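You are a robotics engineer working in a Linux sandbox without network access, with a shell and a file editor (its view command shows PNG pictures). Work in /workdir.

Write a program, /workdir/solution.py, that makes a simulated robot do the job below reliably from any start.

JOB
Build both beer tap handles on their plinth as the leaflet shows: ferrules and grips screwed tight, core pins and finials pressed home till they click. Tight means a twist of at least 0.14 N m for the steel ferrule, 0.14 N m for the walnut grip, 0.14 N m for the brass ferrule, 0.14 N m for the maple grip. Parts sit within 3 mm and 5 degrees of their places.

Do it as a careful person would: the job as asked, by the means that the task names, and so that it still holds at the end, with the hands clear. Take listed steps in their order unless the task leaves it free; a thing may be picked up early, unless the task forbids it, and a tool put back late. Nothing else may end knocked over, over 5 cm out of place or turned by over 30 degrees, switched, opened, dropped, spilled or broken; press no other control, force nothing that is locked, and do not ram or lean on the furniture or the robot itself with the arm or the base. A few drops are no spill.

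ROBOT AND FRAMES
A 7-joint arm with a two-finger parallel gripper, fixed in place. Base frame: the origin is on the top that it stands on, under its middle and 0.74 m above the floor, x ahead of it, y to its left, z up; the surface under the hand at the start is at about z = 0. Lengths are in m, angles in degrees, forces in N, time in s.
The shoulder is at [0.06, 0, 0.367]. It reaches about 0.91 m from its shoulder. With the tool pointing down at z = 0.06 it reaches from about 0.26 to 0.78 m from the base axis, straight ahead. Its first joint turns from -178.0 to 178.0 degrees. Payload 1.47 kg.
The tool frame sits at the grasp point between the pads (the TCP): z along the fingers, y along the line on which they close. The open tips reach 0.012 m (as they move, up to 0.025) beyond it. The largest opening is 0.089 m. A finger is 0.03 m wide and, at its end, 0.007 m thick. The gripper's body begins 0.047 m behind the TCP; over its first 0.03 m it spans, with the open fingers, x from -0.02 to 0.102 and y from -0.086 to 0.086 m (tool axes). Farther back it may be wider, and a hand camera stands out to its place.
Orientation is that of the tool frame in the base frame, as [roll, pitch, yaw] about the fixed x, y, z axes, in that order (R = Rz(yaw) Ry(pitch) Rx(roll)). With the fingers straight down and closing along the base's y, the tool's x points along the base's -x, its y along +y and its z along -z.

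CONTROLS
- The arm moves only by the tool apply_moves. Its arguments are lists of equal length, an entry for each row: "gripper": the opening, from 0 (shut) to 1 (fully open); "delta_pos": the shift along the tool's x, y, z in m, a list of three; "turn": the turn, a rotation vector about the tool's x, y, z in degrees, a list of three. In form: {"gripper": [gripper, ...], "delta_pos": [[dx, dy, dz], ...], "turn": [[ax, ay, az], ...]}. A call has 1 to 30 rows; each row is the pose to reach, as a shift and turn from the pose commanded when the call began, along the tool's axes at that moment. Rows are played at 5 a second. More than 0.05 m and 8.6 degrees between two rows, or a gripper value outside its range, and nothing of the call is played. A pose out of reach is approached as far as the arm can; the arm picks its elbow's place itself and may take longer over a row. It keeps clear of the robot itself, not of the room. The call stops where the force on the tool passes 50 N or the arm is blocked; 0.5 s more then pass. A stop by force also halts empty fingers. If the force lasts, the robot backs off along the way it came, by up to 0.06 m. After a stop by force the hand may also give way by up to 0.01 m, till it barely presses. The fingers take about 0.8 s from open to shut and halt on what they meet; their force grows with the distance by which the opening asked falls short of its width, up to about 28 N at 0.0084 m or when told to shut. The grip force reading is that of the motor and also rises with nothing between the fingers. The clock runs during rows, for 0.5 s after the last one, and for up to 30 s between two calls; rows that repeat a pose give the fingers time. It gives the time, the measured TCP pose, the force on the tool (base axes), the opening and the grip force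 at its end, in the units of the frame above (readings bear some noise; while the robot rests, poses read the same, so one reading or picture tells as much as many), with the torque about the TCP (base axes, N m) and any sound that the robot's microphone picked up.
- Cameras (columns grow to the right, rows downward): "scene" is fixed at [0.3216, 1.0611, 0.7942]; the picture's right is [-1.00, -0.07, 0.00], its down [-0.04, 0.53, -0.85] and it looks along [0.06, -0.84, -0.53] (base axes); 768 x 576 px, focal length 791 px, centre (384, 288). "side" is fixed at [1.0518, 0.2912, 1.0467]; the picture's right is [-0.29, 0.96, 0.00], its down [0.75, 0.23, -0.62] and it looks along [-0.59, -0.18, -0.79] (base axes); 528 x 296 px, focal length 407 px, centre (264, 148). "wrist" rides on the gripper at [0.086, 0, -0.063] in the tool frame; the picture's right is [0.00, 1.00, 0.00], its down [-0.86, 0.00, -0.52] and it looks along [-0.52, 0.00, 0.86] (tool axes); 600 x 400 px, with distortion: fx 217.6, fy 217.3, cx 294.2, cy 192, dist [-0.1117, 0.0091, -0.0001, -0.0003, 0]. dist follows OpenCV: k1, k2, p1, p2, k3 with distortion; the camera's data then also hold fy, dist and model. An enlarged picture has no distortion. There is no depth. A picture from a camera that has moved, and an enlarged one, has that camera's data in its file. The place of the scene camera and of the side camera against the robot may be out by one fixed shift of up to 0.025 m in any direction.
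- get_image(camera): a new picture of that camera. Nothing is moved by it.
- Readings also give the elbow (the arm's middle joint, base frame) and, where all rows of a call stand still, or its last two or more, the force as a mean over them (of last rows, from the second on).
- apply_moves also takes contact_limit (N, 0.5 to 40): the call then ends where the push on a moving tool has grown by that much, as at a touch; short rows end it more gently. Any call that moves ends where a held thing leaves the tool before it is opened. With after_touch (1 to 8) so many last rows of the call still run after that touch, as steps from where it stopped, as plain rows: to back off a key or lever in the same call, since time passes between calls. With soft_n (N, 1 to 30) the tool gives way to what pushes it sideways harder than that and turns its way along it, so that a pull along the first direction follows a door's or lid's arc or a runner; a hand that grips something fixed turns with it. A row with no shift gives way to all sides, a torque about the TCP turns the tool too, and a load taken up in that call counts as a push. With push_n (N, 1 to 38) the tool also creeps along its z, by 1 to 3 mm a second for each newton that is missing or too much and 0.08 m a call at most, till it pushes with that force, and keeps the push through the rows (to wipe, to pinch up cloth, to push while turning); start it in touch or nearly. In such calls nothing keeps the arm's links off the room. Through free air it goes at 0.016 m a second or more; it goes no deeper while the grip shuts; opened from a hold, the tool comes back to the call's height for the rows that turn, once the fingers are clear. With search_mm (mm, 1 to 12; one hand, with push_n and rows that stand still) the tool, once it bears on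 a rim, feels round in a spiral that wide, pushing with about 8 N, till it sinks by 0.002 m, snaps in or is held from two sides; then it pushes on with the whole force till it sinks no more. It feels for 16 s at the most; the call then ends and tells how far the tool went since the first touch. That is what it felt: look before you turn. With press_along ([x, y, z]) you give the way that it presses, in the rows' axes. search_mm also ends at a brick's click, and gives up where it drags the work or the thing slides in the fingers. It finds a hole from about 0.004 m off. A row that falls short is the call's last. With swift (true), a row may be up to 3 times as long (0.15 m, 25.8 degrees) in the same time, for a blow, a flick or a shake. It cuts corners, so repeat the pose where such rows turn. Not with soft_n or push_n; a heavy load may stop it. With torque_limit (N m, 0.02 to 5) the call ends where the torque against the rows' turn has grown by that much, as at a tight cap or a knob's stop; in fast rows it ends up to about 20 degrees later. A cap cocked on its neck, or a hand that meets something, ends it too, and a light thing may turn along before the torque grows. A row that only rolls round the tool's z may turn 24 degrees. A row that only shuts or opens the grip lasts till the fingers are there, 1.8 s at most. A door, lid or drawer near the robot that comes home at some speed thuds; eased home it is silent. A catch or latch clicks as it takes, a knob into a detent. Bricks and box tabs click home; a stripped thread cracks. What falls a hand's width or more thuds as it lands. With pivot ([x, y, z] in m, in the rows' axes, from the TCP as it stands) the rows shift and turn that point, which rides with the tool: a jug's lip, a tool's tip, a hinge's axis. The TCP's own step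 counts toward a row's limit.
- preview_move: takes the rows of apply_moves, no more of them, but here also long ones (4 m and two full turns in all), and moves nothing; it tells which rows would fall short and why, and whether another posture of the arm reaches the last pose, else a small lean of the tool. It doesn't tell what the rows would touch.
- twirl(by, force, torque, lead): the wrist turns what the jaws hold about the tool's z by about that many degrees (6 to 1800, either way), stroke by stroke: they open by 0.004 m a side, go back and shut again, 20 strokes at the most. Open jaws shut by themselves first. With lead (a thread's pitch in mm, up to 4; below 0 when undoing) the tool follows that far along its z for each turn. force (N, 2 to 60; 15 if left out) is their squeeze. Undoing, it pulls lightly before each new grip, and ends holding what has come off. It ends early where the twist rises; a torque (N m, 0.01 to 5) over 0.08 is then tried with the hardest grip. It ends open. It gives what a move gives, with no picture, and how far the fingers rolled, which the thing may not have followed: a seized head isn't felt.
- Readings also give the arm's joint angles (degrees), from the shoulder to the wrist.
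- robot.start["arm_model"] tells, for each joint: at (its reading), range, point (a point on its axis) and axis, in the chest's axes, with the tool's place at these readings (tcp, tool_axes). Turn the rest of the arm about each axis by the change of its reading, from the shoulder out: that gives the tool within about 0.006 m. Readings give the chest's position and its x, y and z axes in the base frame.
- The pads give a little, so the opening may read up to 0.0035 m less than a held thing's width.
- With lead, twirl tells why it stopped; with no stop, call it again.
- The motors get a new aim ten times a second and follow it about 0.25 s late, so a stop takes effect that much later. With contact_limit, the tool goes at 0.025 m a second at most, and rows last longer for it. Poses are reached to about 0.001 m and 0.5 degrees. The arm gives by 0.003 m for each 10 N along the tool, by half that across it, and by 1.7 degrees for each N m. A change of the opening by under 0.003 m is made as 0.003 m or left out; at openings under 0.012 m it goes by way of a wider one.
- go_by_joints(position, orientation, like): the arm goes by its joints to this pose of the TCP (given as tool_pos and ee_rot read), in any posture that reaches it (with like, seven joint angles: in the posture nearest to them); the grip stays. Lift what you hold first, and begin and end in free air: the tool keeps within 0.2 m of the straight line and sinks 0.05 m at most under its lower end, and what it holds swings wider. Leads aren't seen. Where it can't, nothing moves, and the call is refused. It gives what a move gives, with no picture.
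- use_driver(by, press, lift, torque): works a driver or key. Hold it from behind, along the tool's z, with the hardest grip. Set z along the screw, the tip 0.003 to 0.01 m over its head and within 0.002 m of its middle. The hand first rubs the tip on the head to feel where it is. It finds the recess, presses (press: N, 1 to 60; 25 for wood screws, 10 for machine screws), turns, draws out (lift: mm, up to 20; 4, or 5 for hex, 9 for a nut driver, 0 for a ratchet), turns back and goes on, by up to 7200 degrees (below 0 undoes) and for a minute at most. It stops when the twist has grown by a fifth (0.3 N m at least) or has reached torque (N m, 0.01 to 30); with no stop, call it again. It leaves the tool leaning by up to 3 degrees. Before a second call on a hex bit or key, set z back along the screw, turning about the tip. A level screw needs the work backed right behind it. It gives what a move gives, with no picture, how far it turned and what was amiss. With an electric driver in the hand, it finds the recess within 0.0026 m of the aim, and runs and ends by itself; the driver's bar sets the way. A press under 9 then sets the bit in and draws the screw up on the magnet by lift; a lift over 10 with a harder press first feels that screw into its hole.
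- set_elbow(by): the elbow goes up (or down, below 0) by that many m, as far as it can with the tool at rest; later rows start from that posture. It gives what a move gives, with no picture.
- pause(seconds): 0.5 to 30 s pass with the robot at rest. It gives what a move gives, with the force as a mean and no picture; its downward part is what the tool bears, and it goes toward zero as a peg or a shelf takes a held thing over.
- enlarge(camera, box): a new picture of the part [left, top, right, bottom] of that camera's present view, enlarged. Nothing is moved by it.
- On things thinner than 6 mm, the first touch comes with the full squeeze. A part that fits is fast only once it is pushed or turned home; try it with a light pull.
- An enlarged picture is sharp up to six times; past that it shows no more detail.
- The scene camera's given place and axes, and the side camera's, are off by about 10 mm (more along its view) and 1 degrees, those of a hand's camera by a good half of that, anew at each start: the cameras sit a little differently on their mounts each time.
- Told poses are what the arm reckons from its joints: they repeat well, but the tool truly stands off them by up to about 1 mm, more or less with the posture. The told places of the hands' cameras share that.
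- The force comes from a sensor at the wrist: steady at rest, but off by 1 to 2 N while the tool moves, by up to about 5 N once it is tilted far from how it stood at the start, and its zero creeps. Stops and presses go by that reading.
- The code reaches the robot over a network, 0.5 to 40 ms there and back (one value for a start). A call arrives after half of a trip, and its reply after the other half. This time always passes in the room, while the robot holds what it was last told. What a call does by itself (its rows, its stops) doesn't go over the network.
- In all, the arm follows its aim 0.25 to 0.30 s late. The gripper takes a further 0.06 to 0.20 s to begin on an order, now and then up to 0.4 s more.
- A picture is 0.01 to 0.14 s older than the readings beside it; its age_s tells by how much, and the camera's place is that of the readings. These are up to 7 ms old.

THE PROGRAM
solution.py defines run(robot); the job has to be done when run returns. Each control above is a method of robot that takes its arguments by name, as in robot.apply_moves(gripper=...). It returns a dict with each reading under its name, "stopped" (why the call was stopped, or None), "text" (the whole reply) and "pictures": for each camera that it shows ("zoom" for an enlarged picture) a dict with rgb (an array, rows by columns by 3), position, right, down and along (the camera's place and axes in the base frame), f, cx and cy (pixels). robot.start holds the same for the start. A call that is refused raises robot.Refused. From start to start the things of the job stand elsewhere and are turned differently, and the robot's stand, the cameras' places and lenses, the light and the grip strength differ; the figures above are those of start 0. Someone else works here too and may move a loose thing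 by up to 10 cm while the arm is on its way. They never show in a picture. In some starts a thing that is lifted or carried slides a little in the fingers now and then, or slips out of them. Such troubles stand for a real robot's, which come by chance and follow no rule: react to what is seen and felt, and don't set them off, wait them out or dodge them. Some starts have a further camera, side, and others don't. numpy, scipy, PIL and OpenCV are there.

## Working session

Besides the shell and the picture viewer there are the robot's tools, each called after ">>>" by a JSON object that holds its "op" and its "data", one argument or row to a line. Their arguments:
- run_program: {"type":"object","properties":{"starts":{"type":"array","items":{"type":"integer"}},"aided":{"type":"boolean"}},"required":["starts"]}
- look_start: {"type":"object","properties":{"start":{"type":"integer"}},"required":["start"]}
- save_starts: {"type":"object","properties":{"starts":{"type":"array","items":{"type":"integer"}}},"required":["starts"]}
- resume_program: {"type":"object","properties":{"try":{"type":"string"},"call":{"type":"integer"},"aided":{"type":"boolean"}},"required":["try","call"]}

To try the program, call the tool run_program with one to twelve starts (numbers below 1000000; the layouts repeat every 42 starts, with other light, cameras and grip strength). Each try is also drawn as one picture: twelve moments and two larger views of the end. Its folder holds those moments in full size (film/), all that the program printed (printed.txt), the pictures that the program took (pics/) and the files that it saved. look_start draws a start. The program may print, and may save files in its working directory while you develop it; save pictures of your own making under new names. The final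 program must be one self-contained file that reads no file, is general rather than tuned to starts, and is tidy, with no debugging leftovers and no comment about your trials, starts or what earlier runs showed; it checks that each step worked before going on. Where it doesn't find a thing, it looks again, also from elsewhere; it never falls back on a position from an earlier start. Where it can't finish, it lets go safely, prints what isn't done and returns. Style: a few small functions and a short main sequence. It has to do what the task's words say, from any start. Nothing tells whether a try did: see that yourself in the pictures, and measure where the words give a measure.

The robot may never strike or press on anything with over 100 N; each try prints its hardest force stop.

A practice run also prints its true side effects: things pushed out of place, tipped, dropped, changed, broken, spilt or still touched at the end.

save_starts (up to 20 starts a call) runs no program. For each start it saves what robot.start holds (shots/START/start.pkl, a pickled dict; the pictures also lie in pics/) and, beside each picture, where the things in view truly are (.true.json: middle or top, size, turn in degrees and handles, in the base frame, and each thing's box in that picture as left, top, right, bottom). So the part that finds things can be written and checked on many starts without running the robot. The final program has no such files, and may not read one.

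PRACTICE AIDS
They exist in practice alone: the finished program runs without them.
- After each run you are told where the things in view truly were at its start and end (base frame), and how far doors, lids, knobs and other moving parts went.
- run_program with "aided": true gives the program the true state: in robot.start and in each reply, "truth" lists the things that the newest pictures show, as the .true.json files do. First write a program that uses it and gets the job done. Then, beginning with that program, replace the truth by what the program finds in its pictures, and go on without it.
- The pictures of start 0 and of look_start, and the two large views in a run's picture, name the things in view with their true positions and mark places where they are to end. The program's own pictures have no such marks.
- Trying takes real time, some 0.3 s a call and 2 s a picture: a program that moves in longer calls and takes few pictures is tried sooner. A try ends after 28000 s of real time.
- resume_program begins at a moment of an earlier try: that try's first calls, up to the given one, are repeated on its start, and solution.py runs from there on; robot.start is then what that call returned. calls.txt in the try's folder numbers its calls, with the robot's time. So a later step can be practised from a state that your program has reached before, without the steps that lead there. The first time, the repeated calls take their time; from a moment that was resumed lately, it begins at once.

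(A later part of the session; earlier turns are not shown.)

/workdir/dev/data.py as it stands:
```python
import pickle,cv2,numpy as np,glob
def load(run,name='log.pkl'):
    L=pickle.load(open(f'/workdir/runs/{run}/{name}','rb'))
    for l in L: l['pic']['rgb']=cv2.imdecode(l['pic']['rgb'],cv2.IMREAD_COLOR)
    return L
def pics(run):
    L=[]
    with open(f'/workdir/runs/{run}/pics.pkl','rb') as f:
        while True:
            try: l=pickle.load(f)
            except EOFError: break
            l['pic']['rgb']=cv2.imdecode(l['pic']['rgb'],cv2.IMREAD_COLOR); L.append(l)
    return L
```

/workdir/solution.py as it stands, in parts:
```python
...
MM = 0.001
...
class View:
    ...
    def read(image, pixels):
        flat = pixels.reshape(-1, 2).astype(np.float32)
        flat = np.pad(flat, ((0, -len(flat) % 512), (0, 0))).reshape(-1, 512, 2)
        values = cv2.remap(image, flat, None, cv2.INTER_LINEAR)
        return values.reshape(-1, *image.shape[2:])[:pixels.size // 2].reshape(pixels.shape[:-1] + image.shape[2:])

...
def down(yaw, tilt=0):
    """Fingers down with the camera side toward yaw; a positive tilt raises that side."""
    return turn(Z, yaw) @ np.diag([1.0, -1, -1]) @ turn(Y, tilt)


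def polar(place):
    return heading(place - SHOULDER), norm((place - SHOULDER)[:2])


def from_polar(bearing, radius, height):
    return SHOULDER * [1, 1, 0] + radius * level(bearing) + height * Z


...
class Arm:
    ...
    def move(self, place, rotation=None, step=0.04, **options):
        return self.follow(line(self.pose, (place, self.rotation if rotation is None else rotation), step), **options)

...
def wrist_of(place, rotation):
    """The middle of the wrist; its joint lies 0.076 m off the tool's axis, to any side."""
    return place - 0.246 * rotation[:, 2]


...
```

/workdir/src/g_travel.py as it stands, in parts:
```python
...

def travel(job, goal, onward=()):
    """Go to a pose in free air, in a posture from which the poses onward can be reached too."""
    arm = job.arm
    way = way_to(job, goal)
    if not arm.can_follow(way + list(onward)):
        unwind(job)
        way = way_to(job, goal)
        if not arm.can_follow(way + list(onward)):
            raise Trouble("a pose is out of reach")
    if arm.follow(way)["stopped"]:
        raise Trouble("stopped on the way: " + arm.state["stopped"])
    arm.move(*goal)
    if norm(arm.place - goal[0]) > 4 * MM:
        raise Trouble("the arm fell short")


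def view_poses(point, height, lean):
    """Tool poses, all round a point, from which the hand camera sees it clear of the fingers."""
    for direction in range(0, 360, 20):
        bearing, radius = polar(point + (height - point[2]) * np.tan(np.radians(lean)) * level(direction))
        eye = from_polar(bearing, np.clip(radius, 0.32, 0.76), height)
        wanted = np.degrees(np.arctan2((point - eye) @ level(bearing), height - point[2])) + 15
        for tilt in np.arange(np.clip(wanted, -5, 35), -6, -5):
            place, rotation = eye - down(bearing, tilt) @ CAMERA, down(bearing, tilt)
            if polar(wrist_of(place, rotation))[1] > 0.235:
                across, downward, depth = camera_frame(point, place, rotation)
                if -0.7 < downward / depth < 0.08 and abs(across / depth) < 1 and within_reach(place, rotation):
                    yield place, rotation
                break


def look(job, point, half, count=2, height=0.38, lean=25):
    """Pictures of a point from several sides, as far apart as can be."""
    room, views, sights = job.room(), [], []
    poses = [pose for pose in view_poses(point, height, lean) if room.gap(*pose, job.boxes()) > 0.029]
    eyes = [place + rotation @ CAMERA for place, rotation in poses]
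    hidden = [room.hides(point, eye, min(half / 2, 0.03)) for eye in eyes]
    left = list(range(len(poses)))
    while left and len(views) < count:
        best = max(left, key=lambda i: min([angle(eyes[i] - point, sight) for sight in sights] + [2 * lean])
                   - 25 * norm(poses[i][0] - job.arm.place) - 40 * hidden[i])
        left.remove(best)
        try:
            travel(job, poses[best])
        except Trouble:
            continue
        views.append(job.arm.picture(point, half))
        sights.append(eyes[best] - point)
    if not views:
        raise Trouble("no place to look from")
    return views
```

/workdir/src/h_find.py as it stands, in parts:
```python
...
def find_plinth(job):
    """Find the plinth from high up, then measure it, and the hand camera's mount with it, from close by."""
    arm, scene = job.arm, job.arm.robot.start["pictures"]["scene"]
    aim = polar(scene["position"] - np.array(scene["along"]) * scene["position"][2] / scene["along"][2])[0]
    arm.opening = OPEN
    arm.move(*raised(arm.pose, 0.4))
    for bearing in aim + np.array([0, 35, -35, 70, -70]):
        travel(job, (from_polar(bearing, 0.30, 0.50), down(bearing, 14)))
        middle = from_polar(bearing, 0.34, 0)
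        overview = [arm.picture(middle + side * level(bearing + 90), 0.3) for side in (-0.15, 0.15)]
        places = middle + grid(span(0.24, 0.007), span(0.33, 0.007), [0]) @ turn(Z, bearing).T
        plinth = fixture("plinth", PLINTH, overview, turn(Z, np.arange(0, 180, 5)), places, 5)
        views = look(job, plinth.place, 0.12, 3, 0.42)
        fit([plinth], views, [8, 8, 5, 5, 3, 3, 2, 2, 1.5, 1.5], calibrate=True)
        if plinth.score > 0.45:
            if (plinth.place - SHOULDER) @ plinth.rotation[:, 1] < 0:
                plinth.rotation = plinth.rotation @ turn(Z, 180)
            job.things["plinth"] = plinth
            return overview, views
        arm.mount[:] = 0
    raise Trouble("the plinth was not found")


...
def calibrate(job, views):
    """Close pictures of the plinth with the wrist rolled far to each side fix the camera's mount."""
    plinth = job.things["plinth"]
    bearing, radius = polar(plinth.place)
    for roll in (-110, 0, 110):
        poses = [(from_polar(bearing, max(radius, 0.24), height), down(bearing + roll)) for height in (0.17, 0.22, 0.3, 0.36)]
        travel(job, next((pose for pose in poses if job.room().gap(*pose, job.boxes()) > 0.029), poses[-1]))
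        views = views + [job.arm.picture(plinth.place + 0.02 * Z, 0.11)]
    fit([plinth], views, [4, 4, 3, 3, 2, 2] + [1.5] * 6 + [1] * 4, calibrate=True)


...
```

```bash
cd /workdir && cat dev/lib.py dev/trace.py dev/p4.py dev/truth.py; cat mont.py
```

```text
import sys,glob,os; sys.path[:0]=['/workdir','/workdir/dev']
exec(compile(''.join(open(f).read() for f in sorted(glob.glob('/workdir/src/[a-z]_*.py'))),'/workdir/v/all.py','exec'))
open('/workdir/v/all.py','w').write(''.join(open(f).read() for f in sorted(glob.glob('/workdir/src/[a-z]_*.py'))))
from data import load,pics
from mont import mont
import pickle,time
np.set_printoptions(precision=4,suppress=True,linewidth=200)
def mkviews(L,mount,tags):
    V=[]
    for l in L:
        if l['tag'] in tags and 'dist' not in l['pic']:
            v=View(l['pic'],mount); v.rgb=l['pic']['rgb']; v.l=l; V.append(v)
    return V
def draw(v,things,slip=np.zeros(2),s=2,crop=None,txt=''):
    im=cv2.resize(v.rgb[...,::-1],None,fx=s,fy=s,interpolation=cv2.INTER_CUBIC)
    for t in things:
        p,n,sil=v.outline(t.shape,t.rotation,t.place)
        for (x,y),q in zip((v.project(p)+slip*v.f+.5)*s-.5,sil):
            if abs(x)<1e4 and abs(y)<1e4: cv2.circle(im,(int(x*8),int(y*8)),8 if s>1.2 else 4,(0,255,0) if q else (255,0,255),-1,cv2.LINE_AA,3)
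    if crop:
        c=(v.project(things[0].place)+.5)*s; h=crop/v.pixel_size(things[0].place)*s
        im=cv2.warpAffine(im,np.array([[200/h,0,200-c[0]*200/h],[0,200/h,200-c[1]*200/h]]),(400,400))
    cv2.putText(im,txt,(4,16),0,.55,(0,255,255),1,cv2.LINE_AA)
    return im


# ---- dev only: log calls and pictures
import pickle, time, os
_LOG=open('log.txt','w'); _PICS=[]; _TAG=['']; _TRUTH={}; _N=[0]; _T0=time.process_time()
def say(*a): print(*a,file=_LOG,flush=True)
class Spy:
    def __init__(s,r): s.r=r; s.start=r.start; s.Refused=r.Refused; s.note(r.start)
    def note(s,r):
        for t in r.get('truth') or []: _TRUTH[t['name']]=t
    def __getattr__(s,c):
        def f(**k):
            _N[0]+=1
            try: r=getattr(s.r,c)(**k)
            except s.Refused as e: say(_N[0],c,'REFUSED',e); raise
            s.note(r)
            extra=[l for l in r['text'].split('\n') if l.split(':')[0] not in("joints allow a turn about the tool's z of",'stops so far','clock','tool_pos','ee_rot','force','ft_torque','grip_width','grasp_force','joint angles','elbow','chest position','chest axes') and not l.startswith('truth')]
            extra=' ; '.join(extra).replace('the force on the tool changed by as much as was asked','contact').split('; the commanded')[0][:300]
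            if c=='enlarge':
                pic=r['pictures']['zoom']; rec=dict(tag=_TAG[0],n=_N[0],pic=dict(pic,rgb=cv2.imencode('.png',pic['rgb'])[1]),state={a:b for a,b in s.last.items() if a in('tool_pos','ee_rot','grip_width')},truth=r.get('truth'))
                with open('pics.pkl','ab') as fh: pickle.dump(rec,fh)
                say(_N[0],'enlarge',_TAG[0])
            elif c=='preview_move':
                if r.get('would fall short') or _N[0]<8: say(_N[0],c,{a:b for a,b in r.items() if a not in('text','truth')})
            else:
                s.last=r
                say(_N[0],c.replace('apply_moves','mv%d'%len(k.get('gripper',[]))),{a:b for a,b in k.items() if a not in('gripper','delta_pos','turn')} or '','t',r['clock'],r['tool_pos'],r['ee_rot'],'F',r['force'],'Tz',r['ft_torque'][2],'q',np.round(r['joint angles']).astype(int).tolist(),'w',r['grip_width'],'|',extra)
            return r
        return f
def run(robot):
    robot=Spy(robot); job=Job(robot); T=dict(_TRUTH)
    _TAG[0]='plinth'; over,views=find_plinth(job); find_fixtures(job,over+views)
    _TAG[0]='calib'; calibrate(job,views)
    _TAG[0]='survey'; V=survey_views(job); find_fixtures(job,V); del V
    for n,t in job.things.items(): say('FIX',n,t.place.round(4),round(heading(t.rotation[:,0]),1),round(t.score,2))
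    say('MOUNT',job.arm.mount.round(4))
    rng=np.random.default_rng(1)
    for n,t in sorted(_TRUTH.items(),key=lambda k:polar(np.array(k[1]['centre']))[0]):
        if 'rack' in n or 'leaf' in n: continue
        _TAG[0]=n; look(job,np.array(t['centre'])+rng.normal(0,.002,3),.06 if 'pin' not in n else .08)
    pickle.dump(dict(mount=job.arm.mount,truth=_TRUTH,things={n:(t.place,t.rotation) for n,t in job.things.items()}),open('state.pkl','wb'))
    say('CPU',time.process_time()-_T0)
import json,glob,numpy as np
def T(i):
    d={}
    for f in glob.glob(f'/workdir/shots/{i%42}/pics/*.true.json')+glob.glob(f'/workdir/shots/{i%42+42}/pics/*.true.json'):
        for t in json.load(open(f))['things']: d[t['name']]=t
    return d
import sys,cv2,numpy as np
def mont(ims,cols,out,scale=1):
    h=max(i.shape[0] for i in ims); w=max(i.shape[1] for i in ims)
    rows=-(-len(ims)//cols)
    M=np.zeros((rows*h,cols*w,3),np.uint8)
    for k,i in enumerate(ims):
        M[k//cols*h:k//cols*h+i.shape[0],k%cols*w:k%cols*w+i.shape[1]]=i
    if scale!=1: M=cv2.resize(M,None,fx=scale,fy=scale,interpolation=cv2.INTER_AREA if scale<1 else cv2.INTER_CUBIC)
    cv2.imwrite(out,M)
if __name__=='__main__':
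    mont([cv2.imread(f) for f in sys.argv[4:]],int(sys.argv[2]),sys.argv[1],float(sys.argv[3]))
```

```bash
cd /workdir && cat dev/data.py; ls runs/013_start5 runs/013_start12; cut -c1-260 runs/013_start12/log.txt | head -20; cut -c1-220 runs/013_start5/log.txt | sed -n 1,60p; cat dev/x.py dev/x1.py dev/x2.py
```

```text
import pickle,cv2,numpy as np,glob
def load(run,name='log.pkl'):
    L=pickle.load(open(f'/workdir/runs/{run}/{name}','rb'))
    for l in L: l['pic']['rgb']=cv2.imdecode(l['pic']['rgb'],cv2.IMREAD_COLOR)
    return L
def pics(run):
    L=[]
    with open(f'/workdir/runs/{run}/pics.pkl','rb') as f:
        while True:
            try: l=pickle.load(f)
            except EOFError: break
            l['pic']['rgb']=cv2.imdecode(l['pic']['rgb'],cv2.IMREAD_COLOR); L.append(l)
    return L
runs/013_start12:
calls.txt
film
film.png
log.txt
pics
printed.txt
solution.py

runs/013_start5:
calls.txt
film
film.png
log.txt
pics
pics.pkl
printed.txt
solution.py
state.pkl
1 mv3  t 1.2 [0.4562, -0.0764, 0.4004] [-179.9, 0.1, -180.0] F [0.0, 0.2, 0.0] Tz 0.0 q [-100, -51, 61, 117, 43, 93, 131] w 0.0888 | 
2 preview_move {'stopped': None, 'every row is in reach': '', 'pictures': {}}
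3 mv20  t 6.1 [0.284, -0.2088, 0.4943] [-177.9, -12.8, -52.1] F [0.0, 0.6, -0.3] Tz 0.0 q [-59, -43, 9, 129, 8, 82, 0] w 0.0888 | 
4 mv3  t 6.8 [0.2796, -0.2101, 0.4965] [-178.5, -13.2, -49.5] F [0.4, 0.2, -0.1] Tz 0.01 q [-58, -44, 8, 129, 8, 82, -2] w 0.0888 | out of reach, approached as far as the arm can: row 1 (row 1: the arm would meet the robot's body; short by 0.008 m and 4.0 degr
5 mv1  t 7.6 [0.2788, -0.2108, 0.4972] [-179.1, -13.7, -48.4] F [0.0, 0.3, 0.1] Tz 0.01 q [-58, -44, 8, 129, 7, 81, -3] w 0.0888 | out of reach, approached as far as the arm can: row 1 (row 1: the arm would meet the robot's body; short by 0.006 m and 4.0 degre
1 mv3  t 1.2 [0.3143, -0.2419, 0.3998] [-180.0, 0.1, -180.0] F [0.2, 0.1, 0.1] Tz 0.0 q [-48, -25, 4, 129, 2, 76, 135] w 0.0889 | 
2 preview_move {'stopped': None, 'every row is in reach': '', 'pictures': {}}
3 mv20  t 5.8 [0.3183, -0.1666, 0.4856] [-176.0, -11.3, -52.6] F [-0.3, 0.3, 0.4] Tz -0.01 q [-17, -43, -10, 130, -8, 81, 28] w 0.0889 | 
4 mv5  t 7.3 [0.3174, -0.1553, 0.5001] [179.9, -14.0, -31.0] F [0.0, 0.2, 0.4] Tz -0.01 q [-11, -46, -11, 129, -11, 82, 12] w 0.0889 | mean force: [0.01, 0.25, 0.63]
5 mv1  t 8.0 [0.3163, -0.1548, 0.5003] [179.9, -14.0, -31.1] F [0.2, 0.1, 0.2] Tz -0.01 q [-11, -46, -11, 129, -11, 83, 12] w 0.0889 | 
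6 enlarge plinth
7 enlarge plinth
9 mv8  t 13.0 [0.3436, -0.1717, 0.3641] [179.9, 5.0, -31.4] F [-0.3, -0.1, 0.1] Tz 0.0 q [-9, -26, -19, 133, -8, 76, 8] w 0.0889 | mean force: [0.07, -0.05, -0.11]
10 mv1  t 13.8 [0.3431, -0.1715, 0.3652] [-179.6, 5.1, -31.4] F [-0.1, 0.0, 0.1] Tz 0.01 q [-9, -26, -19, 133, -7, 77, 8] w 0.0889 | 
11 enlarge plinth
13 mv14  t 17.2 [0.2481, 0.1278, 0.3638] [-179.8, 5.1, 34.3] F [-0.1, 0.2, 0.3] Tz 0.0 q [24, -47, 7, 148, 5, 84, -6] w 0.0889 | mean force: [-0.61, 0.37, 0.22]
14 mv1  t 17.9 [0.2497, 0.1283, 0.3653] [179.8, 4.8, 34.3] F [-0.4, 0.3, 0.2] Tz 0.01 q [24, -47, 7, 148, 5, 84, -6] w 0.0889 | 
15 enlarge plinth
17 mv19  t 22.4 [0.0956, -0.225, 0.3659] [179.9, 4.8, -80.9] F [0.2, 0.3, 0.4] Tz 0.0 q [-22, -64, -37, 145, -30, 97, 39] w 0.0889 | mean force: [-0.58, 0.12, 0.25]
18 mv1  t 23.1 [0.0975, -0.2257, 0.3644] [179.9, 4.8, -80.8] F [0.1, 0.0, 0.3] Tz 0.0 q [-22, -64, -37, 145, -30, 97, 39] w 0.0889 | 
19 enlarge plinth
21 mv12  t 28.4 [0.281, -0.0918, 0.171] [179.8, 0.0, -132.4] F [-0.3, 0.0, 0.5] Tz 0.0 q [-12, -31, -14, 174, -11, 37, 118] w 0.0889 | mean force: [0.63, 0.39, 0.11]
22 mv1  t 29.1 [0.2811, -0.0928, 0.1695] [-179.8, 0.3, -132.9] F [-0.2, 0.1, 0.3] Tz -0.01 q [-12, -31, -14, 174, -12, 36, 118] w 0.0889 | 
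23 enlarge calib
25 mv18  t 33.4 [0.2817, -0.0926, 0.1704] [-179.9, 0.1, -22.9] F [-0.1, 0.0, 0.1] Tz -0.01 q [7, -35, -38, 172, -32, 41, 22] w 0.0889 | mean force: [-0.11, 0.12, 0.24]
26 mv1  t 34.1 [0.2817, -0.0926, 0.1703] [-179.9, 0.1, -22.4] F [-0.1, 0.2, 0.0] Tz 0.0 q [7, -35, -38, 172, -32, 41, 22] w 0.0889 | 
27 enlarge calib
29 mv18  t 38.4 [0.2808, -0.0934, 0.1695] [179.9, 0.3, 87.0] F [-0.1, 0.1, 0.2] Tz 0.0 q [23, -46, -58, 170, -52, 52, -74] w 0.0889 | mean force: [-0.08, 0.1, 0.27]
30 mv1  t 39.1 [0.2814, -0.0927, 0.1707] [-179.7, 0.2, 87.5] F [-0.3, 0.0, 0.0] Tz 0.0 q [24, -46, -58, 170, -51, 52, -74] w 0.0889 | 
31 enlarge calib
33 mv14  t 42.8 [0.2958, 0.0537, 0.3855] [-179.9, -1.4, 12.6] F [-0.3, 0.1, 0.2] Tz 0.0 q [24, -50, -8, 147, -6, 82, 7] w 0.0889 | mean force: [-0.41, 0.36, 0.56]
34 mv1  t 43.5 [0.2968, 0.0533, 0.3857] [-179.7, -1.0, 12.6] F [-0.1, -0.1, 0.1] Tz 0.0 q [24, -50, -8, 146, -6, 82, 7] w 0.0889 | 
35 enlarge survey
37 mv12  t 46.6 [0.2737, 0.3143, 0.3857] [179.9, -0.3, 55.9] F [-0.1, 0.2, 0.4] Tz -0.01 q [46, -20, 8, 127, 3, 72, -3] w 0.0889 | mean force: [-0.4, 0.43, 0.31]
38 mv1  t 47.3 [0.2758, 0.3134, 0.3857] [179.9, -0.3, 55.3] F [-0.1, 0.1, 0.4] Tz 0.0 q [46, -19, 8, 127, 3, 72, -2] w 0.0889 | 
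39 enlarge survey
41 mv9  t 49.8 [0.4245, 0.2338, 0.3938] [-180.0, 4.5, 32.9] F [-0.2, 0.3, 0.3] Tz 0.0 q [34, -5, -1, 111, 0, 79, 0] w 0.0889 | mean force: [0.06, -0.13, 0.31]
42 mv1  t 50.5 [0.4235, 0.2339, 0.394] [-180.0, 4.5, 32.9] F [-0.1, 0.2, 0.4] Tz -0.01 q [34, -5, -1, 111, 0, 79, 0] w 0.0889 | 
43 enlarge survey
45 mv8  t 52.8 [0.4477, 0.1651, 0.3732] [-179.7, -10.2, 22.8] F [0.1, 0.0, -0.3] Tz 0.0 q [32, -19, -8, 131, -3, 57, 3] w 0.0889 | mean force: [0.01, 0.17, 0.16]
46 mv1  t 53.5 [0.4477, 0.1652, 0.3726] [179.6, -10.3, 22.9] F [-0.1, 0.2, 0.1] Tz -0.01 q [32, -19, -8, 131, -4, 57, 3] w 0.0889 | 
47 enlarge survey
49 mv12  t 56.5 [0.4951, -0.1003, 0.3756] [-179.8, -6.9, -12.7] F [-0.1, 0.0, 0.3] Tz 0.0 q [13, -12, -24, 123, -6, 62, 4] w 0.0889 | mean force: [-0.18, -0.57, 0.4]
50 mv1  t 57.2 [0.4951, -0.1003, 0.3767] [-179.8, -6.9, -13.2] F [-0.1, 0.2, 0.1] Tz -0.01 q [13, -12, -24, 122, -6, 62, 5] w 0.0889 | 
51 enlarge survey
53 mv9  t 59.7 [0.6095, 0.0325, 0.3943] [179.9, 5.0, 3.5] F [0.0, 0.1, 0.2] Tz 0.0 q [17, 20, -18, 80, 6, 86, -4] w 0.0889 | mean force: [0.11, 0.35, 0.44]
54 mv1  t 60.4 [0.6095, 0.0325, 0.3948] [179.9, 5.0, 3.4] F [-0.2, 0.3, 0.4] Tz 0.0 q [17, 20, -18, 80, 6, 86, -4] w 0.0889 | 
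55 enlarge survey
57 mv11  t 63.3 [0.3863, -0.0665, 0.3908] [-179.8, 2.3, -11.8] F [-0.2, 0.0, 0.1] Tz 0.0 q [14, -29, -21, 131, -10, 78, 10] w 0.0889 | mean force: [-0.77, -0.11, 0.12]
58 mv1  t 64.0 [0.3861, -0.0674, 0.3908] [179.7, 2.3, -11.9] F [0.1, 0.1, 0.1] Tz 0.01 q [14, -29, -21, 131, -10, 79, 10] w 0.0889 | 
59 enlarge survey
61 mv12  t 67.1 [0.1773, -0.1987, 0.3918] [-179.8, 3.7, -59.4] F [0.0, -0.1, 0.5] Tz -0.01 q [-16, -55, -27, 142, -20, 93, 27] w 0.0889 | mean force: [-0.35, -0.14, 0.36]
62 mv1  t 67.8 [0.1776, -0.1986, 0.3918] [-179.8, 3.7, -59.1] F [0.1, -0.1, 0.6] Tz 0.0 q [-16, -55, -27, 142, -20, 93, 27] w 0.0889 | 
63 enlarge survey
65 mv9  t 70.3 [0.333, -0.2198, 0.3927] [179.8, 3.9, -39.0] F [-0.1, 0.1, 0.2] Tz 0.0 q [2, -27, -34, 126, -14, 81, 14] w 0.0889 | mean force: [0.54, 0.2, 0.28]
66 mv1  t 71.0 [0.3325, -0.2199, 0.3938] [180.0, 3.4, -39.0] F [-0.1, 0.1, 0.2] Tz 0.01 q [2, -28, -34, 127, -14, 81, 14] w 0.0889 | 
67 enlarge survey
69 mv8  t 73.3 [0.2499, -0.2451, 0.3747] [179.8, -8.6, -51.9] F [-0.1, 0.1, 0.2] Tz -0.01 q [-11, -49, -30, 145, -26, 73, 24] w 0.0889 | mean force: [-0.12, -0.03, 0.36]
70 mv1  t 74.1 [0.25, -0.2451, 0.3748] [179.9, -8.6, -52.1] F [0.0, 0.4, 0.3] Tz -0.01 q [-11, -49, -30, 145, -26, 73, 24] w 0.0889 | 
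71 enlarge survey
73 mv11  t 77.2 [0.01, -0.332, 0.3786] [179.9, -5.0, -98.8] F [0.0, 0.2, 0.3] Tz -0.01 q [-25, -60, -49, 135, -44, 89, 42] w 0.0889 | mean force: [-0.79, 0.29, 0.17]
74 mv1  t 78.0 [0.0103, -0.3343, 0.3796] [179.9, -4.9, -98.3] F [-0.1, 0.3, 0.0] Tz 0.0 q [-24, -60, -49, 135, -44, 89, 42] w 0.0889 | 
75 enlarge survey
77 mv9  t 80.4 [0.1548, -0.4253, 0.396] [-179.9, 4.5, -77.5] F [0.0, 0.2, 0.4] Tz -0.01 q [17, -37, -73, 108, -33, 90, 28] w 0.0889 | mean force: [0.12, -0.33, 0.13]
78 mv1  t 81.1 [0.1548, -0.4255, 0.3944] [179.9, 5.2, -77.5] F [-0.3, 0.2, 0.3] Tz 0.0 q [17, -36, -74, 107, -33, 90, 28] w 0.0889 | 

import pickle, time
class Ex(Arm):
    def __init__(s,robot):
        robot.start['pictures']={'wrist':dict(f=217.6,cx=294.2,cy=192,dist=[-.1117,.0091],rgb=np.zeros((400,600,3))),'scene':SC}
        super().__init__(robot); s.f=open('log.txt','w'); s.log=[]; s.n=0
    def say(s,*a): print(*a,file=s.f,flush=True)
    def call(s,c,**k):
        r=super().call(c,**k); s.n+=1
        t=r['text']; extra=[l for l in t.split('\n') if l.split(':')[0] not in("joints allow a turn about the tool's z of",'stops so far','clock','tool_pos','ee_rot','force','ft_torque','grip_width','grasp_force','joint angles','elbow','chest position','chest axes') and not l.startswith('truth')]
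        s.say(s.n,c,{a:b for a,b in k.items() if a not in('gripper','delta_pos','turn')},'t',r['clock'],r['tool_pos'],r['ee_rot'],'F',r['force'],'T',r['ft_torque'],'q',np.round(r['joint angles']).astype(int).tolist(),'w',r['grip_width'],r['grasp_force'],'|',' ; '.join(extra)[:600])
        return r
    def go(s,p,R,h=.2):
        p=np.array(p,float)
        if s.place[2]<h: s.move(s.place*[1,1,0]+h*Z)
        s.follow(arc(s.pose,(p*[1,1,0]+max(h,p[2])*Z,R))); s.move(p,R)
    def snap(s,tag,point=None,half=.05,names=()):
        pic=s.picture(s.place if point is None else np.array(point),half); s.n+=1
        s.log.append(dict(tag=tag,cam='wrist',pic=dict(pic,rgb=cv2.imencode('.png',pic['rgb'])[1]),p=s.place,R=s.rotation,w=s.width))
        pickle.dump(s.log,open('log.pkl','wb'))
    def scene(s,tag,point,half=.07,names=()):
        c=SC
        d=np.array(point)-c['position']; z=d@c['along']; u,v=c['cx']+c['f']*d@c['right']/z,c['cy']+c['f']*d@c['down']/z; h=max(48,c['f']*half/z)
        r=s.robot.enlarge(camera='scene',box=[u-h*4/3,v-h,u+h*4/3,v+h]); s.n+=1
        cv2.imwrite(f's_{tag}.png',r['pictures']['zoom']['rgb'][...,::-1])
        for t in r.get('truth',[]):
            if t['name'] in names: s.say('   TRUTH',tag,t['name'],t['centre'],t['foot_top_z'],'tilt',t['tilt'],'yaw',t['yaw'])
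def tip(w): return 0.012+np.sqrt(0.055**2-(0.035465-(0.0888-w)/2)**2)-0.042039
STEEL=np.array([.4154,-.0178,0]); BRASS=np.array([.3418,-.0912,0])
SC={k:np.array(v) for k,v in {'position': [0.4628, 0.7396, 0.6565], 'right': [-0.9829, 0.1842, 0.0], 'down': [0.1131, 0.6036, -0.7892], 'along': [-0.1454, -0.7757, -0.6141], 'f': 744.6, 'cx': 384.0, 'cy': 288.0}.items()}
def take(a,c,tipz,w,yaw=0,extra=.016):
    c=np.array([*c[:2],0]); R=down(polar(c)[0]+yaw); a.opening=w+extra
    a.go(c+(tipz+tip(w)+.05)*Z,R,.26); a.move(c+(tipz+tip(w))*Z,contact_limit=5); a.grip(0)
    a.move(a.place+.05*Z,step=.01)
def put(a,tag,N,drop,top,yaw=0,off=(0,0),n=5):
    "drop: TCP height over the part's foot"
    P=STEEL+[.0007+off[0],off[1],0]; R=down(polar(P)[0]+yaw)
    a.go(P+(top+.006+drop)*Z,R,.29); a.snap(tag,P+top*Z)
    a.move(a.place-.016*Z,step=.002,contact_limit=3); a.scene(tag+'1',P+top*Z,names=N)
    a.follow([a.pose]*2,push_n=n,search_mm=4); a.scene(tag+'2',P+top*Z,names=N)
def run(robot):
    a=Ex(robot); a.opening=0
    R=down(45)
    for P,name in(((STEEL+BRASS)/2,'plinth'),(STEEL,'stud')):
        a.go(P+.075*Z,R); a.move(P+.03*Z,contact_limit=3); a.call('pause',seconds=.5); a.say(name,a.place[2]-.0247); a.move(P+.08*Z)
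    # stand the ferrule up
    c=np.array([.301,.132,.013]); ax=level(9); foot=c-.0185*ax; t=-22
    R=down(9,t); w=.026
    low=.002+.015*np.sin(np.radians(-t))+tip(w)*np.cos(np.radians(t))
    p=foot+.016*ax+.0*Z; p=p-R[:,2]*(low-p[2])/np.cos(np.radians(t))
    a.opening=.045; a.go(p-.05*R[:,2],R); a.snap('pre',c); a.move(p,contact_limit=5); a.grip(0); a.snap('held',c)
    loc=(foot-a.place)@a.rotation; a.say('foot in tool',loc)
    a.move(a.place+.1*Z); a.snap('held2',a.place)
    S=np.array([.40,.28,0]); R=down(polar(S)[0],90+t)
    a.go(S+.03*Z-R@loc,R); a.scene('air',S+.03*Z,names=['steel ferrule'])
    a.move(S-.003*Z-R@loc,contact_limit=3); a.call('pause',seconds=.5); a.scene('down',S+.03*Z,names=['steel ferrule'])
    a.move(a.place+.001*Z); a.grip(.04); a.scene('rel',S+.03*Z,names=['steel ferrule'])
    a.move(a.place-.04*a.rotation[:,2]); R=down(polar(S)[0]); a.opening=.045
    a.go(S+.08*Z,R); a.snap('pre2',S+.015*Z); a.move(S+(.006+tip(.026))*Z,contact_limit=5); a.grip(0); a.snap('held3',S+.015*Z)
    R=down(polar(STEEL)[0]); a.go(STEEL+(.048+.006+tip(.026))*Z,R); a.snap('over',STEEL+.04*Z); a.scene('over',STEEL+.05*Z,names=['steel ferrule'])
    a.move(a.place-.03*Z,contact_limit=3); a.call('pause',seconds=.5);a.scene('touch',STEEL+.05*Z,names=['steel ferrule'])
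def run(robot):
    a=Ex(robot); a.opening=0; N=['steel core pin']
    a.follow([a.pose]*3,push_n=1); a.grip(.03); a.scene('a',STEEL+.13*Z,names=N)
    a.move(a.place+.08*Z)
    def thread(tag,N,drop,low):
        P=STEEL+[.0007,0,0]; R=down(polar(P)[0])
        a.go(P+(.196+drop)*Z,R,.29); a.snap(tag,P+.19*Z)
        a.move(a.place-.02*Z,step=.002,contact_limit=2.5); a.scene(tag+'1',P+.19*Z,names=N)
        if a.state['stopped']: a.follow([a.pose]*2,push_n=3,search_mm=4); a.scene(tag+'2',P+.19*Z,names=N)
        a.move(a.place*[1,1,0]+(low+drop)*Z,step=.004,contact_limit=4); a.scene(tag+'3',P+.16*Z,names=N)
        a.grip(a.width+.012); a.move(a.place*[1,1,0]+.26*Z);  a.scene(tag+'4',P+.16*Z,names=N)
    take(a,[.622,.19],.002,.036); thread('b',['red collar'],.002+tip(.036),.124)
    take(a,[.367,.117],.012,.040); thread('c',['wooden barrel'],.012+tip(.04),.120)
    take(a,[.523,.136],.016,.032); thread('d',['white collar'],.002+tip(.032),.162)
    N=['steel finial','steel core pin']
    take(a,[.504,.276],.004,.030); put(a,'e',N,.004+tip(.03),.19)
    a.follow([a.pose]*8,push_n=20); a.scene('f',STEEL+.19*Z,names=N)
    a.follow([a.pose]*3,push_n=1); a.grip(.045);a.move(a.place+.08*Z); a.scene('g',STEEL+.16*Z,names=N+['red collar','white collar','wooden barrel'])
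```

View /workdir/start0/pics/000_scene.png

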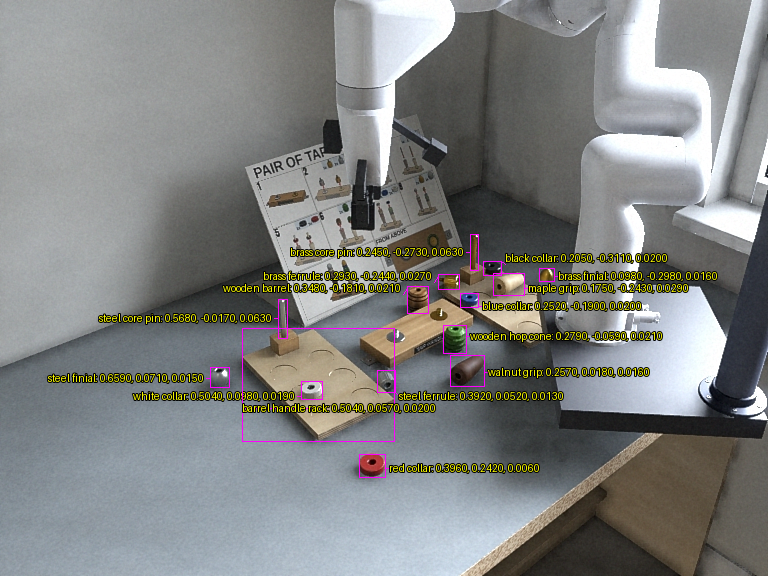

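```bash
cd /workdir && python3 - <<'E'
import re
p='src/g_travel.py'; s=open(p).read()
s=s.replace('''def travel(job, goal, onward=()):''','''def travel(job, goal, onward=(), tolerance=4 * MM):''')
s=s.replace('''    arm.move(*goal)
    if norm(arm.place - goal[0]) > 4 * MM:
''','''    if tolerance < 0.01:
        arm.move(*goal)
    if norm(arm.place - goal[0]) > tolerance:
''')
s=s.replace("travel(job, poses[best])","travel(job, poses[best], tolerance=0.05)")
s=s.replace("if polar(wrist_of(place, rotation))[1] > 0.235:","if polar(wrist_of(place, rotation))[1] > 0.26:")
open(p,'w').write(s)
p='src/h_find.py'; s=open(p).read()
s=s.replace("travel(job, (from_polar(bearing, 0.30, 0.50), down(bearing, 14)))","travel(job, (from_polar(bearing, 0.37, 0.50), down(bearing, 9)), tolerance=0.2)")
s=s.replace("> 0.029), poses[-1]))","> 0.029), poses[-1]), tolerance=0.05)")
open(p,'w').write(s)
E
cat src/*.py dev/trace.py dev/p4.py > solution.py; python3 -c "import solution"
```

```text
(no output)
```

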